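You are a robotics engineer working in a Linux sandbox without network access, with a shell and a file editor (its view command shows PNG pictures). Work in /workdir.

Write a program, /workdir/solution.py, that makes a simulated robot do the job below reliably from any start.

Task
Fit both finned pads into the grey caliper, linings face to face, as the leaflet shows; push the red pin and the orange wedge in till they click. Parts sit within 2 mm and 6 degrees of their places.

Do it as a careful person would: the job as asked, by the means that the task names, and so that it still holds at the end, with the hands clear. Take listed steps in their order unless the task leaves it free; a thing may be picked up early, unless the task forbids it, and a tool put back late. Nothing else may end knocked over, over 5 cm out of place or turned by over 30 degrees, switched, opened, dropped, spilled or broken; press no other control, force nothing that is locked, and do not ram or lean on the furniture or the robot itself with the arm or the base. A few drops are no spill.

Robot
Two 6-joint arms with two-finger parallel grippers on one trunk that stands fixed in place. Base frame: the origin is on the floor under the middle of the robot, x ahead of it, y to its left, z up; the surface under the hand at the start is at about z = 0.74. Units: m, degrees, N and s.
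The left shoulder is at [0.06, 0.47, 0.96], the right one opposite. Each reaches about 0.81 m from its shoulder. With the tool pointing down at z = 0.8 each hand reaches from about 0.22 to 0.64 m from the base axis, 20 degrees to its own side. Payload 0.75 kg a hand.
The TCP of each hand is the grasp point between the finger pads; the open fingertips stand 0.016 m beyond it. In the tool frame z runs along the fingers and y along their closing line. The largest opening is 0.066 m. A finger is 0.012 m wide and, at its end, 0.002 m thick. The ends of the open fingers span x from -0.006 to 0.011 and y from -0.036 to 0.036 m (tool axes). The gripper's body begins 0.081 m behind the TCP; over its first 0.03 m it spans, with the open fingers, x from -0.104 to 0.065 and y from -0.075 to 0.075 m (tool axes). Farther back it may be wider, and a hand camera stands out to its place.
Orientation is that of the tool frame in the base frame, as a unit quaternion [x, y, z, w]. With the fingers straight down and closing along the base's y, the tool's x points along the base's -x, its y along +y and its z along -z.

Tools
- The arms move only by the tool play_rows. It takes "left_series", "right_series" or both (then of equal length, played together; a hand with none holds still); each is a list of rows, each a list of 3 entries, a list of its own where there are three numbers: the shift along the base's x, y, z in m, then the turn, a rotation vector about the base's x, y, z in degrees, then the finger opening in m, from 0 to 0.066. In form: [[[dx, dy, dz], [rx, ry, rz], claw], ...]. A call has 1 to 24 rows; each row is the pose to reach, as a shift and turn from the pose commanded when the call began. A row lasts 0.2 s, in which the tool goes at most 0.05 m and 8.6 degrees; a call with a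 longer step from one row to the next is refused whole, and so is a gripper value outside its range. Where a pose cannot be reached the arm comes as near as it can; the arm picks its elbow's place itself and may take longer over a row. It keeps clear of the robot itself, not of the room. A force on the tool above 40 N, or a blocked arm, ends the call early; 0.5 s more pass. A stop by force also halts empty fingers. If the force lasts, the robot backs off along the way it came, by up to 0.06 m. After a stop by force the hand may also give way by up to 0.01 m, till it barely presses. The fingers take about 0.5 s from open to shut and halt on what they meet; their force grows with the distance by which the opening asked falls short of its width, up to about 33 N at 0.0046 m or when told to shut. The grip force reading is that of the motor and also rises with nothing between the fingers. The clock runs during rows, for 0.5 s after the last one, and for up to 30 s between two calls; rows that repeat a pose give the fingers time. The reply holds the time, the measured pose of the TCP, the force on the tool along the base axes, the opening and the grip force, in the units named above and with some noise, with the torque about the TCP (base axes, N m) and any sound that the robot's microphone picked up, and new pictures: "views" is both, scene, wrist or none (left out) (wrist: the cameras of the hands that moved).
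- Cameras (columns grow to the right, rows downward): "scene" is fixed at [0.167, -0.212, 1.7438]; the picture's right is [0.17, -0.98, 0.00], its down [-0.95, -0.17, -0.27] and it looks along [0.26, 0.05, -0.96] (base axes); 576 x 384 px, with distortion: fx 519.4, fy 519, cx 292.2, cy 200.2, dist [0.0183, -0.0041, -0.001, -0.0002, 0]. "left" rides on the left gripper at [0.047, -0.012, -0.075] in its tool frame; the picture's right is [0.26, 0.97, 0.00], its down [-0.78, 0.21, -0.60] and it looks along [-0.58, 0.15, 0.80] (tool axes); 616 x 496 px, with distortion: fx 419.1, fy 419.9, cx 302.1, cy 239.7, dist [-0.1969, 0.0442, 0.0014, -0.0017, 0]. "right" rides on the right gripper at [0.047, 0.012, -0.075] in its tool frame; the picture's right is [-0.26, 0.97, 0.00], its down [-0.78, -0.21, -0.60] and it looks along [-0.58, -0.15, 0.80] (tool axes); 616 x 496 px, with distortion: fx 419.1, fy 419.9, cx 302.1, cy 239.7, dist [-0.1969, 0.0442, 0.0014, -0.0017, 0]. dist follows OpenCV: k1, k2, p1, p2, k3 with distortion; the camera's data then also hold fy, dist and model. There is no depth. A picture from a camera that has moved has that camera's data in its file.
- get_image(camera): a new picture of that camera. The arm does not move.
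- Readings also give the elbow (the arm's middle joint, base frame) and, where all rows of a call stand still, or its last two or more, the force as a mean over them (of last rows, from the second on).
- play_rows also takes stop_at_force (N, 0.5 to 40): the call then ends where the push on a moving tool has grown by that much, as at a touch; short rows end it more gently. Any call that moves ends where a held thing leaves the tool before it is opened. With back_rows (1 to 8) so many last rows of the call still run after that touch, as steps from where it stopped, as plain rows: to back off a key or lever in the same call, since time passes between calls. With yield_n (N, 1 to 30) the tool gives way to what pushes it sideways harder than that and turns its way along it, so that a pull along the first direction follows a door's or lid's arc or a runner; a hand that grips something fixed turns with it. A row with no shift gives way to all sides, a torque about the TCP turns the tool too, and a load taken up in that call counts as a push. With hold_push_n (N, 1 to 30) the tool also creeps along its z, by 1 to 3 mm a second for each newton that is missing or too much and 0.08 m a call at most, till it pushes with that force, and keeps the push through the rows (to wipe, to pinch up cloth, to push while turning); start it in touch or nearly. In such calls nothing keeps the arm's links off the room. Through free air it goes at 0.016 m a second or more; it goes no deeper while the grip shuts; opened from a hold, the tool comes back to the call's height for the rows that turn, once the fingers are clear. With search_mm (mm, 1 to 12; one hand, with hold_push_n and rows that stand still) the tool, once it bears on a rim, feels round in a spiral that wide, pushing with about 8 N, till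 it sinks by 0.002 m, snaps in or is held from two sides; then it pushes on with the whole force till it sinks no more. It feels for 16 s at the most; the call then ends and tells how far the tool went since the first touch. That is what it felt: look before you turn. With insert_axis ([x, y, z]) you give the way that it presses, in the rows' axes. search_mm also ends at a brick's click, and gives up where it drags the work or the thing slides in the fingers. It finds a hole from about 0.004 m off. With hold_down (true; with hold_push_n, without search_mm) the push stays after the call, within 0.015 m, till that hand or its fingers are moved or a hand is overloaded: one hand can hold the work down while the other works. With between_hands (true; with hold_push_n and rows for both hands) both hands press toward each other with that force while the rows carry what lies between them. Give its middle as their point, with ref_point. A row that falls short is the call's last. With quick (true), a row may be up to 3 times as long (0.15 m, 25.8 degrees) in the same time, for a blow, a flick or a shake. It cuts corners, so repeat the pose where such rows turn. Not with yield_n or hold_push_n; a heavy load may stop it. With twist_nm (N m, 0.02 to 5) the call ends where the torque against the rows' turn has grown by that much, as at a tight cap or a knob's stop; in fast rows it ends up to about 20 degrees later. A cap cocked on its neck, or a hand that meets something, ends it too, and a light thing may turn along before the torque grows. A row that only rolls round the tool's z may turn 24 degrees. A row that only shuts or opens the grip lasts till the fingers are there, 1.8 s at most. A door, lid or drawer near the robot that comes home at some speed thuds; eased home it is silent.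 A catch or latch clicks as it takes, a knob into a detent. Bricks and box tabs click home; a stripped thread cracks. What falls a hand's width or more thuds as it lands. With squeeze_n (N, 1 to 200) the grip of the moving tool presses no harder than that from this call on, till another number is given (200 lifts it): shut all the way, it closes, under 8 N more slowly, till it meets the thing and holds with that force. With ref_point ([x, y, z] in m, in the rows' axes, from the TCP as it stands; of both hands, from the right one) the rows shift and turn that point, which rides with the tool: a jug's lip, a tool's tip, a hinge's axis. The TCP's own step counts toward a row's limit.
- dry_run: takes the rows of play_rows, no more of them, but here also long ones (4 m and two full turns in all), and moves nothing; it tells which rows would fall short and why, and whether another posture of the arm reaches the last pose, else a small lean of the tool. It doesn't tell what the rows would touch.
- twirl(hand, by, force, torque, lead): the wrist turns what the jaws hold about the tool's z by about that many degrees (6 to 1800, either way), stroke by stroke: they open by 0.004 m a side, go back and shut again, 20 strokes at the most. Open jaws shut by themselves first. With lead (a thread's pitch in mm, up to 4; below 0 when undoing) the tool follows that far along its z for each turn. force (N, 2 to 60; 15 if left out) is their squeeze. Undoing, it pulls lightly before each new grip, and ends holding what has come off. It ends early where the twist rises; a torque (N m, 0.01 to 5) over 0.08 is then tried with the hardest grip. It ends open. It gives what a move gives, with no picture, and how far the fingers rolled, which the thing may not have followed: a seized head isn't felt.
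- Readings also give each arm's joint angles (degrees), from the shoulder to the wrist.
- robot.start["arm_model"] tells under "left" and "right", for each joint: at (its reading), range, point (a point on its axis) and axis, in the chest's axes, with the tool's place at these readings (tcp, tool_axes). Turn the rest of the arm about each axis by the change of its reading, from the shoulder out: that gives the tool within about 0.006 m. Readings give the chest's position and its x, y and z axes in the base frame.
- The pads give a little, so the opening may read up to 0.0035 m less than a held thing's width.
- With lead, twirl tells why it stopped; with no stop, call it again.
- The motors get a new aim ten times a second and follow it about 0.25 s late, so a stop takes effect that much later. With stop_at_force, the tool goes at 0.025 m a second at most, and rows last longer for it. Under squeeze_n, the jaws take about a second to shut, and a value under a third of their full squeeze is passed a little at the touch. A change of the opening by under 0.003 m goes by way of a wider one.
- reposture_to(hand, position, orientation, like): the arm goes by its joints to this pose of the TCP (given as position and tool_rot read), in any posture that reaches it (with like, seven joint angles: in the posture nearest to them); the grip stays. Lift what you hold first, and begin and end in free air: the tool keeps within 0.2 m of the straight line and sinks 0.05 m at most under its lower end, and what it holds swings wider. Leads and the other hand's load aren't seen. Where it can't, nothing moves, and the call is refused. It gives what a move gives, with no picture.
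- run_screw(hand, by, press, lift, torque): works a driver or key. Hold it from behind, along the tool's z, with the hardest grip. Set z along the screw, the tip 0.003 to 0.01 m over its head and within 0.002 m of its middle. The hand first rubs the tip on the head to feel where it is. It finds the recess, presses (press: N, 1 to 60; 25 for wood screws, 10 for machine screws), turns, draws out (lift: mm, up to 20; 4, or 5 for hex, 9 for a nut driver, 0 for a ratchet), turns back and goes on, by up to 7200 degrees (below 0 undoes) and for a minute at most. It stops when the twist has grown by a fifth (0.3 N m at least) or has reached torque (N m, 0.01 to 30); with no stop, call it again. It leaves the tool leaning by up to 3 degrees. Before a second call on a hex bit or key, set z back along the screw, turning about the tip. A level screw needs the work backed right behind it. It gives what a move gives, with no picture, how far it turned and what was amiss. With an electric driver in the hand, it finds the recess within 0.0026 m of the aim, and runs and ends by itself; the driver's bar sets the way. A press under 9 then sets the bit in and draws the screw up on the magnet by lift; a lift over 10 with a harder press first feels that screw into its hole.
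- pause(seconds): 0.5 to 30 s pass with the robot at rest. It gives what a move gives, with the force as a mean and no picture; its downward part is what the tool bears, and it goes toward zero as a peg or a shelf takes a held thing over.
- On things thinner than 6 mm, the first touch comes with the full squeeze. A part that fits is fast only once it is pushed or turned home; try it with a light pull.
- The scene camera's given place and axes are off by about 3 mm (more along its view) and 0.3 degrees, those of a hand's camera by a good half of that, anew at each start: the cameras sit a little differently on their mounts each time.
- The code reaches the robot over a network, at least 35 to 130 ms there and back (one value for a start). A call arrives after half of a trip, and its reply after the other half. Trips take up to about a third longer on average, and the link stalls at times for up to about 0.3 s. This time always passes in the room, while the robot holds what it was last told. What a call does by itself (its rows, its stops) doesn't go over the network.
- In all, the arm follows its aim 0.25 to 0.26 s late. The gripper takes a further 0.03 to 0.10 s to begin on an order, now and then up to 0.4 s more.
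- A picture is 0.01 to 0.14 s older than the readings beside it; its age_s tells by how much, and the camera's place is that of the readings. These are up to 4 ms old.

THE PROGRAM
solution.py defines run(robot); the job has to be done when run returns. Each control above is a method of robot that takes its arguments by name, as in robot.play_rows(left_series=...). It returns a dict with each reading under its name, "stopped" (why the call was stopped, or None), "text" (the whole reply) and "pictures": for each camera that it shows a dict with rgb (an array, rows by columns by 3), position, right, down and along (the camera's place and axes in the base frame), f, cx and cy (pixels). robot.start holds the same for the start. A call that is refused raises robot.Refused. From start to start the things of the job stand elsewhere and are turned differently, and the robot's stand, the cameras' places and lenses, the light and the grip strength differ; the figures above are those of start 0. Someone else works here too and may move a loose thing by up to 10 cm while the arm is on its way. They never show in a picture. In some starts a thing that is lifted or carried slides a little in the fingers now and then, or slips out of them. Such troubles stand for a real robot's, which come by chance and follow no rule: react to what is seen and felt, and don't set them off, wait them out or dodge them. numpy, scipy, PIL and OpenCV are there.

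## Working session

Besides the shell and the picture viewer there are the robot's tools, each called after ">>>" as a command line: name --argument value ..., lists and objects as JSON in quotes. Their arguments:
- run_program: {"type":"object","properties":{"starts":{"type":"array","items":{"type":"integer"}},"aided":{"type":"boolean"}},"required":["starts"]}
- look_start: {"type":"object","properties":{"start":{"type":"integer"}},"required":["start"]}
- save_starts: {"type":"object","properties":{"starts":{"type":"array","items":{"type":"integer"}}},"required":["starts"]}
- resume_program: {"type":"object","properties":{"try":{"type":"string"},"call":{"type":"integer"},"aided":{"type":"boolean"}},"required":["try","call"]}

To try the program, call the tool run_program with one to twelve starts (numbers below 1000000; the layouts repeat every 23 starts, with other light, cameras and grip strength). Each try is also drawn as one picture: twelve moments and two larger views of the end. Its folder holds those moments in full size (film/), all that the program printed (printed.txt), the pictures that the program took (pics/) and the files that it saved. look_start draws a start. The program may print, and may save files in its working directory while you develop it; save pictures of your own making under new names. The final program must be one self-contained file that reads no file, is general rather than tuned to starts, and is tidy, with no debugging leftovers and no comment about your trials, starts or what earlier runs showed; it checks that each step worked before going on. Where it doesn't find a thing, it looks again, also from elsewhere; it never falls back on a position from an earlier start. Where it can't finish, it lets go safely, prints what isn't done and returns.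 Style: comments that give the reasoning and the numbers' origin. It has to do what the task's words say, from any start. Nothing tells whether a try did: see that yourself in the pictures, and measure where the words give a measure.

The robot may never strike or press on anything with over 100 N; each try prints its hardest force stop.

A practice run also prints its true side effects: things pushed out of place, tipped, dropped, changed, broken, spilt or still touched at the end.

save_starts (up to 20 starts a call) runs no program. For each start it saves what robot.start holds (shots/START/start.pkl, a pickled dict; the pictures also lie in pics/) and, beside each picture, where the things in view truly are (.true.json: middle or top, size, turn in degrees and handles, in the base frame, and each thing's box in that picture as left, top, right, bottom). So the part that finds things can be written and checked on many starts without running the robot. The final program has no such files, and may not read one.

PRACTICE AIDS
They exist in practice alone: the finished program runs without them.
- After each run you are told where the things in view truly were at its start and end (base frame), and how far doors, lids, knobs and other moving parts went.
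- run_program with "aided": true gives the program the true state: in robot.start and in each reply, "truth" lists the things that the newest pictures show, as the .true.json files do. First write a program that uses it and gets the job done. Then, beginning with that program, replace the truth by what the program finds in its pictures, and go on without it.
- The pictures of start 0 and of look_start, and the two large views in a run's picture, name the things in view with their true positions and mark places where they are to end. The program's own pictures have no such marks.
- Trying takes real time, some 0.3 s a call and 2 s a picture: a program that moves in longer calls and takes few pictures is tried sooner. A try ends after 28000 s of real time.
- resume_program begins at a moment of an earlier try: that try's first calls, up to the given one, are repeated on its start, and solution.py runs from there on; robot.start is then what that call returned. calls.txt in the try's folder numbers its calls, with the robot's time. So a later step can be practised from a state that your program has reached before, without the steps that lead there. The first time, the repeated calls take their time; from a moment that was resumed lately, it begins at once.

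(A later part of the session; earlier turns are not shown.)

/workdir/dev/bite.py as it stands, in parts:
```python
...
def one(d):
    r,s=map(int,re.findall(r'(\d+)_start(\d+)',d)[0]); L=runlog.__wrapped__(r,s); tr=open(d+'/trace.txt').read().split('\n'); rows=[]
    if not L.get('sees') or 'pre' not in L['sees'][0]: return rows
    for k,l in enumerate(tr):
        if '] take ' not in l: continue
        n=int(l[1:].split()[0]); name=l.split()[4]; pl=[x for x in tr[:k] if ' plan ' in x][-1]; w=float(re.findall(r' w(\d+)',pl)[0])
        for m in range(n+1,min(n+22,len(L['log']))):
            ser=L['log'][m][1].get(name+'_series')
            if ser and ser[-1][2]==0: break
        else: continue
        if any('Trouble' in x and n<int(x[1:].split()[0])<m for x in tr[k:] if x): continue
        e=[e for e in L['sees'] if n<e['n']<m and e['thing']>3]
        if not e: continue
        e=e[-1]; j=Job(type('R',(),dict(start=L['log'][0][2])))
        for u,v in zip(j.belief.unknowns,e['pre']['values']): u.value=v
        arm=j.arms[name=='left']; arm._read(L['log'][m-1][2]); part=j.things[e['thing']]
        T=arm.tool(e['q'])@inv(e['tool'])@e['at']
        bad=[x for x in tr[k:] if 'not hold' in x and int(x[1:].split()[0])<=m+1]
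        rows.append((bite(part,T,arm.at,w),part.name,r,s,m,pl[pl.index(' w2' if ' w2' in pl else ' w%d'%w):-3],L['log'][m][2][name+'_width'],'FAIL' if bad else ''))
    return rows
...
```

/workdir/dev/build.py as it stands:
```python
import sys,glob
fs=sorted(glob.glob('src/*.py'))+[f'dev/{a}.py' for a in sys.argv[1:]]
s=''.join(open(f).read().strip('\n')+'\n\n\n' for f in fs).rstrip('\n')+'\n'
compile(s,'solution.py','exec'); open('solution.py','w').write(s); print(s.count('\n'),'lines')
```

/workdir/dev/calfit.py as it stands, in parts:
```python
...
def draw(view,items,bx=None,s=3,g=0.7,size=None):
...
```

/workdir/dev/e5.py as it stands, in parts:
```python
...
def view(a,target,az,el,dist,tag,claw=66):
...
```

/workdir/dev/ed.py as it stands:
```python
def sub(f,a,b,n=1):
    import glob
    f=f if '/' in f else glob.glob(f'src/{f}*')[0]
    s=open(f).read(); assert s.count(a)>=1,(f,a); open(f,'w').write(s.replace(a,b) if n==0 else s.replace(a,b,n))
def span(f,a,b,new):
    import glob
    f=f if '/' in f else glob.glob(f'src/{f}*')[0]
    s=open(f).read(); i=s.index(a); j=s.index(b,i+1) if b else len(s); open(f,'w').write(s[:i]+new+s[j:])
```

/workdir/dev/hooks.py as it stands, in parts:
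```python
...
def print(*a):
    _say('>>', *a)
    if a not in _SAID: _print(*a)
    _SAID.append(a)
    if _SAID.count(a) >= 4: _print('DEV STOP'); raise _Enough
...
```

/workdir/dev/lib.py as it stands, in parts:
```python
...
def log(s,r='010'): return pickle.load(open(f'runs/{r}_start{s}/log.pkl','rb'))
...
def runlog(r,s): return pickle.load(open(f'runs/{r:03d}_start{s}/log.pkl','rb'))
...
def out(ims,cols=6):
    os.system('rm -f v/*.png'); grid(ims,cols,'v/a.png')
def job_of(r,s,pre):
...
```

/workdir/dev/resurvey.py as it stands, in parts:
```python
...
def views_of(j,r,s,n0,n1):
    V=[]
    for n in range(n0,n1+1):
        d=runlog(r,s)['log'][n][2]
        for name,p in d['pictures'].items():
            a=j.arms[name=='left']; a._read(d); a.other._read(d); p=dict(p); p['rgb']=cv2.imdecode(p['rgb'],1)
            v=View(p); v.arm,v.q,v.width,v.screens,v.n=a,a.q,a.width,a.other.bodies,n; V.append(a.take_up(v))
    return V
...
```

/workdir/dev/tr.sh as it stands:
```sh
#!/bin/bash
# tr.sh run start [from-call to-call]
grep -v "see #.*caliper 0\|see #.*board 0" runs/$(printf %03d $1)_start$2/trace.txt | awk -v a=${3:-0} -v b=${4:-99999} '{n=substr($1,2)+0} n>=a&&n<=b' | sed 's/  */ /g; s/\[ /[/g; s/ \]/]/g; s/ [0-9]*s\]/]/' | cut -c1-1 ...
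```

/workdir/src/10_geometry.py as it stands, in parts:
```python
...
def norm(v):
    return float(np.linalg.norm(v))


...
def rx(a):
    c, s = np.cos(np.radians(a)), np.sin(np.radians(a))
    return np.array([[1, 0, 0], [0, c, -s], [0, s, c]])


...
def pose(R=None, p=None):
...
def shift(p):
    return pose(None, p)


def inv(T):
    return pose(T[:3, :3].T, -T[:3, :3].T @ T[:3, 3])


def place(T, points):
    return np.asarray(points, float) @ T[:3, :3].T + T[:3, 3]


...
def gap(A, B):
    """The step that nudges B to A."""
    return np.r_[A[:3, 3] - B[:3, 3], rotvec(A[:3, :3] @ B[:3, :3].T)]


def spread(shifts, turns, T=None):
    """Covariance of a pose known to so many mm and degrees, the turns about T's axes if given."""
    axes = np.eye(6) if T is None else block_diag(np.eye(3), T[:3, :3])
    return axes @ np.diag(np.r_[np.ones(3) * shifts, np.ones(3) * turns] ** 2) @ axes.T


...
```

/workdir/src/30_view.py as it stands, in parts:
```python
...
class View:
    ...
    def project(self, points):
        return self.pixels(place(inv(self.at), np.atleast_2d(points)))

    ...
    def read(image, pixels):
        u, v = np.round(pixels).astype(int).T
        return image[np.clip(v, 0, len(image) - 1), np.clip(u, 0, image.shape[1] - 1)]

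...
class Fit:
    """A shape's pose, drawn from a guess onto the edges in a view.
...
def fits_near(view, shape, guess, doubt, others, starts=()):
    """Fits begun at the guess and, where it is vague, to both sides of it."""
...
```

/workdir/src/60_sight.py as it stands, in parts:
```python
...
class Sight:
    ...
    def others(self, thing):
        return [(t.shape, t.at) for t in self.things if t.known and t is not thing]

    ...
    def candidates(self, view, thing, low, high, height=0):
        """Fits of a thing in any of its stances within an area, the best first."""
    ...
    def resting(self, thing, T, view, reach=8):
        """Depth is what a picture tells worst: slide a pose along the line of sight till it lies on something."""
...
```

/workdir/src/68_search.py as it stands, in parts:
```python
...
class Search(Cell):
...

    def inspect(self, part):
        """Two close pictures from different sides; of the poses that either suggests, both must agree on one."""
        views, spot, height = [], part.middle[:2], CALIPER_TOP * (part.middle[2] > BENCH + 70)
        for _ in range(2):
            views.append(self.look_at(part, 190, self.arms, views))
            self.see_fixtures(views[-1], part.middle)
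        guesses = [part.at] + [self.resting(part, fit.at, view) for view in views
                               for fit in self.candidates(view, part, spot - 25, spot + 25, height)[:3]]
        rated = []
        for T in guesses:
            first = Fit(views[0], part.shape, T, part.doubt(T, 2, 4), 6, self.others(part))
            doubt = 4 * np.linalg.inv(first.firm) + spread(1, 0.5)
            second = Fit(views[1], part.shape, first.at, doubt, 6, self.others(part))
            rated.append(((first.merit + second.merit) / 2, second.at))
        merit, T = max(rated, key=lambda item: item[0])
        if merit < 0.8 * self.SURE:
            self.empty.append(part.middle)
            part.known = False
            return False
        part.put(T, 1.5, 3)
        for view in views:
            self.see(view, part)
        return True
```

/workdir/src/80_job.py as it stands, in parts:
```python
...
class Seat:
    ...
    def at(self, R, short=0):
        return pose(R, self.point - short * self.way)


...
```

```bash
cd /workdir && cat src/60_sight.py && cat dev/resurvey.py
```

```text
# ---------------------------------------------------------------- the things and their places


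class Thing:
    """Something whose pose the filter keeps, in the room or in the axes of what holds it."""

    def __init__(self, name, shape, stances, blur, belief):
        self.name, self.shape, self.stances, self.belief = name, shape, stances, belief
        self.blur = blur  # by what share its size in a picture may deceive
        self.unknown = belief.add(pose(), spread(1, 1))
        self.holder, self.grip, self.known, self.lost = None, None, False, False

    @property
    def at(self):
        return (self.holder.at if self.holder else pose()) @ self.unknown.value

    @property
    def middle(self):
        return place(self.at, self.shape.middle)

    @property
    def unknowns(self):
        return [self.unknown] + (self.holder.unknowns if self.holder else [])

    def doubt(self, T, shifts, turns, pivot=None):
        """Covariance of pose T with turns about the thing's own axes; a round pin has no roll to tell."""
        turns = np.multiply(turns, [1, 0.01 if self.shape is PIN else 1, 1])
        return about(spread(shifts, turns, T), T, self.shape.middle if pivot is None else pivot)

    def put(self, T, shifts, turns, holder=None, pivot=None):
        """Begin afresh at pose T in the room."""
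        self.holder, self.known, self.lost = holder, True, False
        self.belief.reset(self.unknown, inv(holder.at) @ T if holder else T)
        self.loosen(shifts, turns, pivot)

    def loosen(self, shifts, turns, pivot=None):
        """It may have moved by about so much; the shifts go along its holder's axes."""
        self.belief.loosen(self.unknown, self.doubt(self.unknown.value, shifts, turns, pivot))


class Sight:
    """Finds and tracks the things in the hand cameras' pictures."""

    # Share of a shape's edges that must show. True fits reach 0.35 to 0.7, false ones 0.25.
    SURE = 0.3
    FAINT = 0.21  # the same where few poses come into question, as in the caliper: false ones reach 0.18

    def __init__(self, belief):
        self.belief = belief
        # The caliper is bolted down with its slot pointing away from the robot; the boards are loose.
        self.caliper = Thing("caliper", CALIPER, stances(CALIPER, [0], range(-18, 19, 6)), 0.003, belief)
        self.leaflet = Thing("leaflet", LEAFLET, [], 0, belief)
        self.pad_board = Thing("pad board", PAD_BOARD, stances(PAD_BOARD, [0], range(0, 360, 6)), 0.006, belief)
        self.pin_board = Thing("pin board", PIN_BOARD, stances(PIN_BOARD, [0], range(0, 360, 6)), 0.006, belief)
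        # A loose pad lies on its fins and its lower edge, or on its lining.
        self.pads = [Thing("pad", PAD, stances(PAD, (76, -96), range(0, 360, 12)), 0.006, belief) for _ in range(2)]
        self.pin = Thing("pin", PIN, stances(PIN, [-3], range(0, 360, 8)), 0.03, belief)
        # The wedge looks alike on either face, so the two share the yaws between them.
        faces = stances(WEDGE, [88.5], range(0, 360, 20)) + stances(WEDGE, [-88.5], range(10, 360, 20))
        self.wedge = Thing("wedge", WEDGE, faces, 0.008, belief)
        self.boards, self.parts = [self.pin_board, self.pad_board], [*self.pads, self.pin, self.wedge]
        self.things = [self.caliper, self.leaflet, *self.boards, *self.parts]

    @property
    def bench(self):
        return SURROUNDINGS[0], self.caliper.at

    def others(self, thing):
        return [(t.shape, t.at) for t in self.things if t.known and t is not thing]

    def see(self, view, thing, starts=()):
        """Fit a thing in a view and learn from it. Gives the fit, or None if it isn't there."""
        arm = view.arm
        view.at = arm.camera(view.q)
        unknowns = list(dict.fromkeys(arm.unknowns + thing.unknowns))

        def apparent():
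            return view.at @ inv(arm.camera(view.q)) @ thing.at

        def floor(blur):
            """However sharp the picture, lens and model err by a tenth of a millimetre across the
            line of sight, and by more in what only sizes tell: distance and slant."""
            sight = thing.middle - view.at[:3, 3]
            across = np.eye(3) - np.outer(unit(sight), unit(sight))
            sizes = block_diag(np.outer(sight, sight) * blur ** 2, across * np.degrees(2 * blur - 0.004) ** 2)
            return about(spread(0.1, np.degrees(0.15 / thing.shape.size)) + sizes, expected, thing.shape.middle)

        expected, slopes = self.belief.expect(apparent, unknowns)
        doubt = slopes @ self.belief.doubt @ slopes.T + floor(min(thing.blur, 0.006))
        confined = thing.holder is self.caliper or thing.holder and thing in self.pads
        fits = []

        def worth(fit):
            step = gap(fit.at, expected)
            surprise = np.sqrt(step @ np.linalg.solve(doubt, step))  # in standard deviations
            least = self.FAINT if confined and surprise < 7 else self.SURE
            return fit.merit / (1 + (surprise / 12) ** 2) * (fit.score >= least)

        for width in (2, 5):
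            if all(fit.score < 1.4 * self.SURE for fit in fits):
                fits += fits_near(view, thing.shape, expected, width ** 2 * doubt, self.others(thing), starts)
        fit = max(fits, key=worth, default=None)
        if not (fit and worth(fit)):
            return None
        self.belief.learn(apparent, unknowns, fit, floor(thing.blur))
        view.at = arm.camera(view.q)
        return fit

    def candidates(self, view, thing, low, high, height=0):
        """Fits of a thing in any of its stances within an area, the best first."""
        small = thing in self.parts  # these may lie on or lean against the rest
        doubts = (6, 12) if small else (8, (2, 2, 4))
        key = thing.shape, *low, *high, height
        if key not in view.sought:
            raised = [shift(height * Z) @ T for T in thing.stances]
            view.sought[key] = seek(view, thing.shape, raised, low, high, 8 if small else 3)
        guesses = [T for _, T in view.sought[key]]
        if small:
            on_top = [self.resting(thing, T, view, 30) for T in guesses]
            guesses += [T for T, below in zip(on_top, guesses) if T[2, 3] > below[2, 3] + 4]
        fits = [Fit(view, thing.shape, T, thing.doubt(T, *doubts), 6, self.others(thing)) for T in guesses]
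        return sorted(fits, key=lambda fit: -fit.merit)

    def resting(self, thing, T, view, reach=8):
        """Depth is what a picture tells worst: slide a pose along the line of sight till it lies on something."""
        sight = unit(place(T, thing.shape.middle) - view.at[:3, 3])
        grounds = [self.bench, *self.others(thing)]
        depth = -reach
        for _ in range(reach):
            depth += min(apart(thing.shape, shift(depth * sight) @ T, *ground, 3) for ground in grounds)
        return shift(np.clip(depth, -reach, reach) * sight) @ T

    def find_leaflet(self, views):
        """Its foot is the line behind the caliper along which the bench gives way to white paper."""
        along, best = np.arange(-400, 401, 10), 0
        for yaw, x in itertools.product(range(-20, 21), range(55, 190, 2)):
            T = self.caliper.at @ pose(rz(yaw), [x, 0, 0])
            step = np.zeros(len(along))
            for view in views:
                bench, paper = (view.project(place(T, np.c_[along * 0 + dx, along, along * 0])) for dx in (-3, 3))
                rise = np.log((view.colours(paper).sum(1) + 30) / (view.colours(bench).sum(1) + 30))
                step = np.maximum(step, np.minimum(rise, 0.3) * view.is_free(bench) * view.is_free(paper))
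            sums = np.convolve(step, np.ones(42), "same")  # it is 420 mm wide
            if sums.max() > best:
                best = sums.max()
                self.leaflet.put(T @ shift([0, along[sums.argmax()], 0]), 3, 1)
# RUN:START:n0:n1:thing -> best candidates of the loose search in the pictures of calls n0..n1
from lib import *
def views_of(j,r,s,n0,n1):
    V=[]
    for n in range(n0,n1+1):
        d=runlog(r,s)['log'][n][2]
        for name,p in d['pictures'].items():
            a=j.arms[name=='left']; a._read(d); a.other._read(d); p=dict(p); p['rgb']=cv2.imdecode(p['rgb'],1)
            v=View(p); v.arm,v.q,v.width,v.screens,v.n=a,a.q,a.width,a.other.bodies,n; V.append(a.take_up(v))
    return V
if __name__=='__main__':
  ims=[]
  for a in sys.argv[1:]:
    r,s,n0,n1,k=map(int,a.split(':')); L=runlog(r,s); e=[e for e in L['sees'] if e['n']<=n1][-1]; e=[e for e in L['extra']['travels'] if e['n']>=n1][0]
    j=job_of(r,s,e['pre']); t=j.things[k]; t.known=False; t.holder=None; V=views_of(j,r,s,n0,n1); t0=time.time()
    fits=sorted(j.anywhere(t,V),key=lambda f:-f.merit)[:6]
    print(a,t.name,len(V),'%.0fs'%(time.time()-t0),[(round(f.merit,2),f.view.n,*place(f.at,t.shape.middle).round().astype(int).tolist()) for f in fits])
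    for f in fits[:4]:
        px=f.view.project(place(f.at,t.shape.corners)); bx=np.r_[np.maximum(px.min(0)-30,0),np.minimum(px.max(0)+30,[616,496])].astype(int)
        ims.append(draw(f.view,[(t.shape,f.at,j.others(t))],bx,size=(260,260),g=.55))
  out(ims,4)
```

```bash
cd /workdir && cat > dev/reinspect.py <<'E'
# RUN:START:n0:n1:thing -> the ratings of an inspection
from resurvey import *
ims=[]
for a in sys.argv[1:]:
    r,s,n0,n1,k=map(int,a.split(':')); L=runlog(r,s); e=[e for e in L['extra']['travels'] if e['n']>=n1][0]
    j=job_of(r,s,e['pre']); part=j.things[k]; part.known=True; views=views_of(j,r,s,n0+1,n1); T=part.at
    first = Fit(views[0], part.shape, T, part.doubt(T, 2, 4), 6, j.others(part))
    doubt = 4 * np.linalg.inv(first.firm) + spread(1, 0.5)
    second = Fit(views[1], part.shape, first.at, doubt, 6, j.others(part))
    home=j.pin_board.at@shift([35,0,12])
    print(a,'belief-home',gap(T,home),[(round(f.score,2),round(f.merit,2),gap(f.at,home).round(1)) for f in (first,second)])
    for v in views:
        f=Fit(v,part.shape,home,part.doubt(home,2,4),6,j.others(part)); print('  from home',round(f.score,2),round(f.merit,2),gap(f.at,home))
    for f in (first,second):
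        px=f.view.project(place(f.at,part.shape.corners)); bx=np.r_[np.maximum(px.min(0)-40,0),np.minimum(px.max(0)+40,[616,496])].astype(int)
        ims.append(draw(f.view,[(part.shape,f.at,j.others(part))],bx,size=(300,300),g=.55))
out(ims,4)
E
bash dev/tr.sh 36 197 205 213 | cut -c1-100; grep "^\[35[3-7] " runs/043_start263/trace.txt | cut -c1-110; python3 dev/reinspect.py 43:263:353:357:7 36:197:209:213:7
```

```text
[209] see #92 l pin 0.50 n60 [0.1 0.8 0.2 -0.5 0. 0.3]
[209] see #93 r pin 0.36 n52 [-0.1 0.2 0.1 0.1 -0. 0.1]
[209] entered True nose [-0.2 1. 0.1] tail [0.2 1. 0.4]
[209] inspect wedge
[213] >> Trouble: the wedge is not to be found.
[213] survey
[353 1031s]   see #167 r caliper 0.58 n710 [0.  0.2 0.1 0.  0.  0. ]
[353 1031s]   see #168 r pin 0.54 n55 [-0.   0.4  0.1  0.1  0.  -0. ]
[353 1031s]   see #169 r pin 0.43 n53 [ 0.  -0.1  0.  -0.1 -0.   0.1]
[353 1031s]   entered True nose [-0.   0.3  0.1] tail [0.  0.3 0.1]
[353 1031s] inspect wedge
[355 1036s]   see #170 r caliper 0.55 n737 [-0.2  0.2 -0.5 -0.   0.1  0. ]
[355 1036s]   see #171 r pin board 0.56 n265 [-0.4  0.7  0.  -0.  -0.1  0.1]
[357 1042s]   see #172 r caliper 0.58 n368 [-0.2  0.2 -0.   0.  -0.1  0. ]
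[357 1042s]   see #173 r pin board 0.60 n305 [ 0.3 -0.3  0.  -0.  -0.  -0. ]
[357 1042s] >> Trouble: the wedge is not to be found.
[357 1042s] survey
43:263:353:357:7 belief-home [-0.44  0.42 -0.4   1.61 -0.24 -0.91] [(0.24, 0.21, array([ 2.1,  4. , -1.1,  7. , -5.6, -2.6])), (0.15, 0.13, array([ 1.7,  2.6, -0.4,  6.7, -3.8, -1. ]))]
  from home 0.46 0.41 [-0.64 -0.33  0.08 -2.42  0.34  0.7 ]
  from home 0.43 0.38 [-0.05 -0.15  0.28 -2.2   0.03 -0.09]
36:197:209:213:7 belief-home [ 0.67  0.29  0.43  0.1  -0.93  0.28] [(0.3, 0.26, array([-1.6, -2. , -0.4, -4.4,  2.8,  0.1])), (0.22, 0.19, array([-2. , -2.6, -0.3, -4.5,  2.9, -0. ]))]
  from home 0.3 0.26 [-1.57 -1.94 -0.51 -4.45  2.89  0.15]
  from home 0.22 0.2 [-2.28 -2.61 -0.9  -4.15  3.16 -0.11]
```

View /workdir/v/a.png

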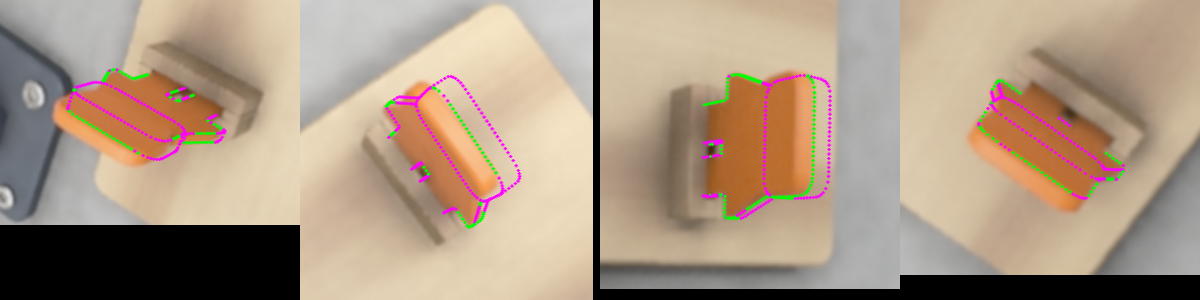

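```bash
cd /workdir && grep -n -A28 "^def fits_near" src/*.py | cut -d- -f3- | cut -c1-130; grep -n -A45 "^class Fit" src/30_view.py | cut -d- -f2- | cut -c1-130
```

```text
src/30_view.py:221:def fits_near(view, shape, guess, doubt, others, starts=()):
    """Fits begun at the guess and, where it is vague, to both sides of it."""
    outline = Outline(view, shape, guess, others)
    if len(outline.index) < 15:
        return []
    # The sways are how many pixels the outline may be off, in each of six independent ways.
    root = np.linalg.cholesky(doubt)
    _, sways, ways = np.linalg.svd(outline.slopes() @ root / np.sqrt(len(outline.index)), full_matrices=False)
    starts = [guess, *starts] + [nudged(guess, sign * root @ way) for way in ways[sways > 4] for sign in (0.8, -0.8)]
    fits = [Fit(view, shape, guess, doubt, 1.5 * norm(sways) + 2, others, start) for start in starts]
    # Clutter within a long reach can drag a fit away from a guess that was right.
    return fits + [Fit(view, shape, guess, doubt, reach, others) for reach in (3, 6) if norm(sways) > reach]


def seek(view, shape, stances, low, high, count):
    """The likeliest poses of a shape that stands in one of the stances, anywhere in an area.

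    Within a 50 mm tile the perspective hardly changes, so one sketch is slid over it, 2.5 pixels a step."""
    maps, tile, found = view.edge_maps, 50, []
    pitch = 2.5 * (view.at[2, 3] - BENCH) / view.K[0, 0]
    grid = np.array(list(itertools.product(np.arange(-tile / 2, tile / 2, pitch) + pitch / 2, repeat=2)), np.float32)
    # Only places near something warm come into question, except for the caliper, which is all but grey.
    leash = np.inf if shape is CALIPER else 8 + min(map(norm, shape.spots[shape.spot_tone == WARM] - shape.middle))
    level = BENCH + place(stances[0], shape.middle)[2]
    for spot in itertools.product(*[np.arange(a + tile / 2, b + tile / 2, tile) for a, b in zip(low, high)]):
        middles = view.project(np.c_[grid + spot, np.full(len(grid), level)])
        steps = grid[view.is_free(middles) & (view.read(view.way_to_warm, middles) * pitch / 2.5 < leash)]
        if not len(steps):
            continue
189:class Fit:
    """A shape's pose, drawn from a guess onto the edges in a view.

    Each mark is shared among the edges near it, and the tolerance shrinks from the reach
    (pixels) to half a pixel, so that clutter lets go as the true edges take hold."""

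    def __init__(self, view, shape, guess, doubt, reach=6, others=(), start=None):
        T = guess if start is None else start
        self.firm = self.prior = np.linalg.inv(doubt)
        for span in [r for r in (16, 10, 6) if r <= reach] + [3, 2]:
            outline = Outline(view, shape, T, others)
            if not len(outline.index):
                break
            J, (offsets, clear) = outline.slopes(), outline.edges_near(span)
            step, drift = np.zeros(6), gap(T, guess)
            for slack in np.geomspace(span / 2, max(span / 5, 0.5), 8):
                miss = offsets - (J @ step)[:, None]
                share = clear ** 2 * np.exp(-0.5 * (miss / slack) ** 2)
                share *= outline.weight[:, None] / (share.sum(1, keepdims=True) + 0.15)
                # Neighbouring marks err alike: about four of them make one measurement.
                trust = 0.25 / slack ** 2
                self.firm = self.prior + trust * (J.T * share.sum(1)) @ J
                step = np.linalg.solve(self.firm, trust * J.T @ (share * offsets).sum(1) - self.prior @ drift)
            T = nudged(T, step)
        outline = Outline(view, shape, T, others)
        support = float(outline.support() @ outline.weight)
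        self.view, self.at, self.count = view, T, float(outline.weight.sum())
        self.score = paint(view, shape, T, others) * support / (self.count + 5)
        # Between rival poses, one that shows little of the shape proves little.
        self.merit = self.score * self.count / (self.count + 0.3 * outline.hidden + 5)


def fits_near(view, shape, guess, doubt, others, starts=()):
    """Fits begun at the guess and, where it is vague, to both sides of it."""
    outline = Outline(view, shape, guess, others)
    if len(outline.index) < 15:
        return []
    # The sways are how many pixels the outline may be off, in each of six independent ways.
    root = np.linalg.cholesky(doubt)
    _, sways, ways = np.linalg.svd(outline.slopes() @ root / np.sqrt(len(outline.index)), full_matrices=False)
    starts = [guess, *starts] + [nudged(guess, sign * root @ way) for way in ways[sways > 4] for sign in (0.8, -0.8)]
    fits = [Fit(view, shape, guess, doubt, 1.5 * norm(sways) + 2, others, start) for start in starts]
    # Clutter within a long reach can drag a fit away from a guess that was right.
    return fits + [Fit(view, shape, guess, doubt, reach, others) for reach in (3, 6) if norm(sways) > reach]
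```

```bash
cd /workdir && cat > /tmp/e6.py <<'E'
exec(open('dev/ed.py').read())
sub('68','''        guesses = [part.at] + [self.resting(part, fit.at, view) for view in views
                               for fit in self.candidates(view, part, spot - 25, spot + 25, height)[:3]]
        rated = []
        for T in guesses:
            first = Fit(views[0], part.shape, T, part.doubt(T, 2, 4), 6, self.others(part))
            doubt = 4 * np.linalg.inv(first.firm) + spread(1, 0.5)
            second = Fit(views[1], part.shape, first.at, doubt, 6, self.others(part))
''','''        guesses, rated, others = [part.at], [], self.others(part)
        for view in views:
            guesses += [fit.at for fit in fits_near(view, part.shape, part.at, part.doubt(part.at, 2, 4), others)]
            guesses += [self.resting(part, fit.at, view)
                        for fit in self.candidates(view, part, spot - 25, spot + 25, height)[:3]]
        for T in guesses:
            first = Fit(views[0], part.shape, T, part.doubt(T, 2, 4), 6, others)
            second = Fit(views[1], part.shape, first.at, 4 * np.linalg.inv(first.firm) + spread(1, 0.5), 6, others)
''')
E
python3 /tmp/e6.py; cat > dev/insp2.py <<'E'
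# all logged inspections, old against new
from resurvey import *
import textwrap
def grab(f,name):
    s=open(f).read(); s=textwrap.dedent(s[s.index('    def inspect'):]).replace('def inspect','def '+name); exec(s[:s.index('    if merit <')]+'    return merit,T\n',globals())
grab('keep/src043/68_search.py','old'); grab('src/68_search.py','new')
def one(d):
    r,s=map(int,re.findall(r'(\d+)_start(\d+)',d)[0]); runlog.cache_clear(); L=runlog(r,s); rows=[]
    for l in open(d+'/trace.txt'):
        if '] inspect ' not in l: continue
        n=int(l[1:].split()[0]); ps=[m for m in range(n+1,min(n+14,len(L['log']))) if L['log'][m][2]['pictures']]
        if len(ps)<2: continue
        res=[]
        for f in (old,new):
            j=job_of(r,s,[e for e in L['extra']['travels'] if e['n']>=n][0]['pre']); V=views_of(j,r,s,n+1,ps[1]); aim=place(V[0].at@pose(rx(12)),190*Z)
            part=min((p for p in j.parts if p.name==l.split()[-1]),key=lambda p:norm(p.middle-aim)); it=iter(V); j.look_at=lambda *a:next(it)
            t=time.time(); res.append((*f(j,part),time.time()-t))
        rows.append((round(res[0][0],2),round(res[1][0],2),part.name,r,s,n,round(norm(gap(res[0][1],res[1][1])),1),round(res[1][2]-res[0][2],1)))
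    return rows
if __name__=='__main__':
    import multiprocessing as mp
    ds=[os.path.dirname(f) for r in sys.argv[1:] for f in sorted(glob.glob(f'runs/0{r}_*/log.pkl'))]
    rows=sorted(sum(mp.Pool(2).map(one,ds,1),[])); print(len(rows),'extra s',np.mean([r[-1] for r in rows]))
    for r in rows:
        if r[0]<.33 or r[1]-r[0]>.04 or r[6]>4: print(*r)
E
time timeout 575 python3 dev/insp2.py 43 36 31 2>&1 | tail -50
```

```text
220 extra s 0.37727272727272715
0.0 0.0 pin 31 173 475 0.0 0.4
0.03 0.03 pad 31 161 374 21.5 0.1
0.03 0.03 pad 31 179 255 0.0 0.2
0.05 0.05 pad 31 161 306 0.0 0.3
0.05 0.07 pad 31 179 112 10.8 0.7
0.12 0.12 pin 31 173 443 0.0 0.1
0.13 0.13 pin 31 173 376 0.0 0.4
0.14 0.17 pin 31 173 410 10.2 0.2
0.16 0.17 pad 31 161 340 5.2 0.2
0.2 0.2 pin 31 176 213 0.0 -0.0
0.21 0.21 pad 31 161 263 0.7 0.8
0.23 0.37 wedge 36 197 209 9.9 0.4
0.23 0.4 wedge 43 263 353 6.8 0.9
0.26 0.26 pad 31 161 296 0.0 1.4
0.26 0.26 pin 43 263 247 0.0 0.2
0.46 0.47 wedge 31 179 474 180.0 0.6
real	8m29.143s
user	16m23.431s
sys	0m6.755s
```

```bash
cd /workdir && python3 dev/build.py && wc -l solution.py && awk 'length>120' solution.py | wc -l && mkdir -p keep/src044 && cp src/* keep/src044/ && cp solution.py keep/solution_044.py && grep -n -i -E "hook|trial|start [0-9]|run [0-9]|debug|truth|open\(|pickle|imwrite" solution.py | head -20
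```

```text
2023 lines
2023 solution.py
0
```

```bash
cd /workdir && python3 -c "import ast;ast.parse(open('solution.py').read())" && python3 -m pyflakes solution.py 2>&1 | head
```

```text
python3.13: No module named pyflakes
```

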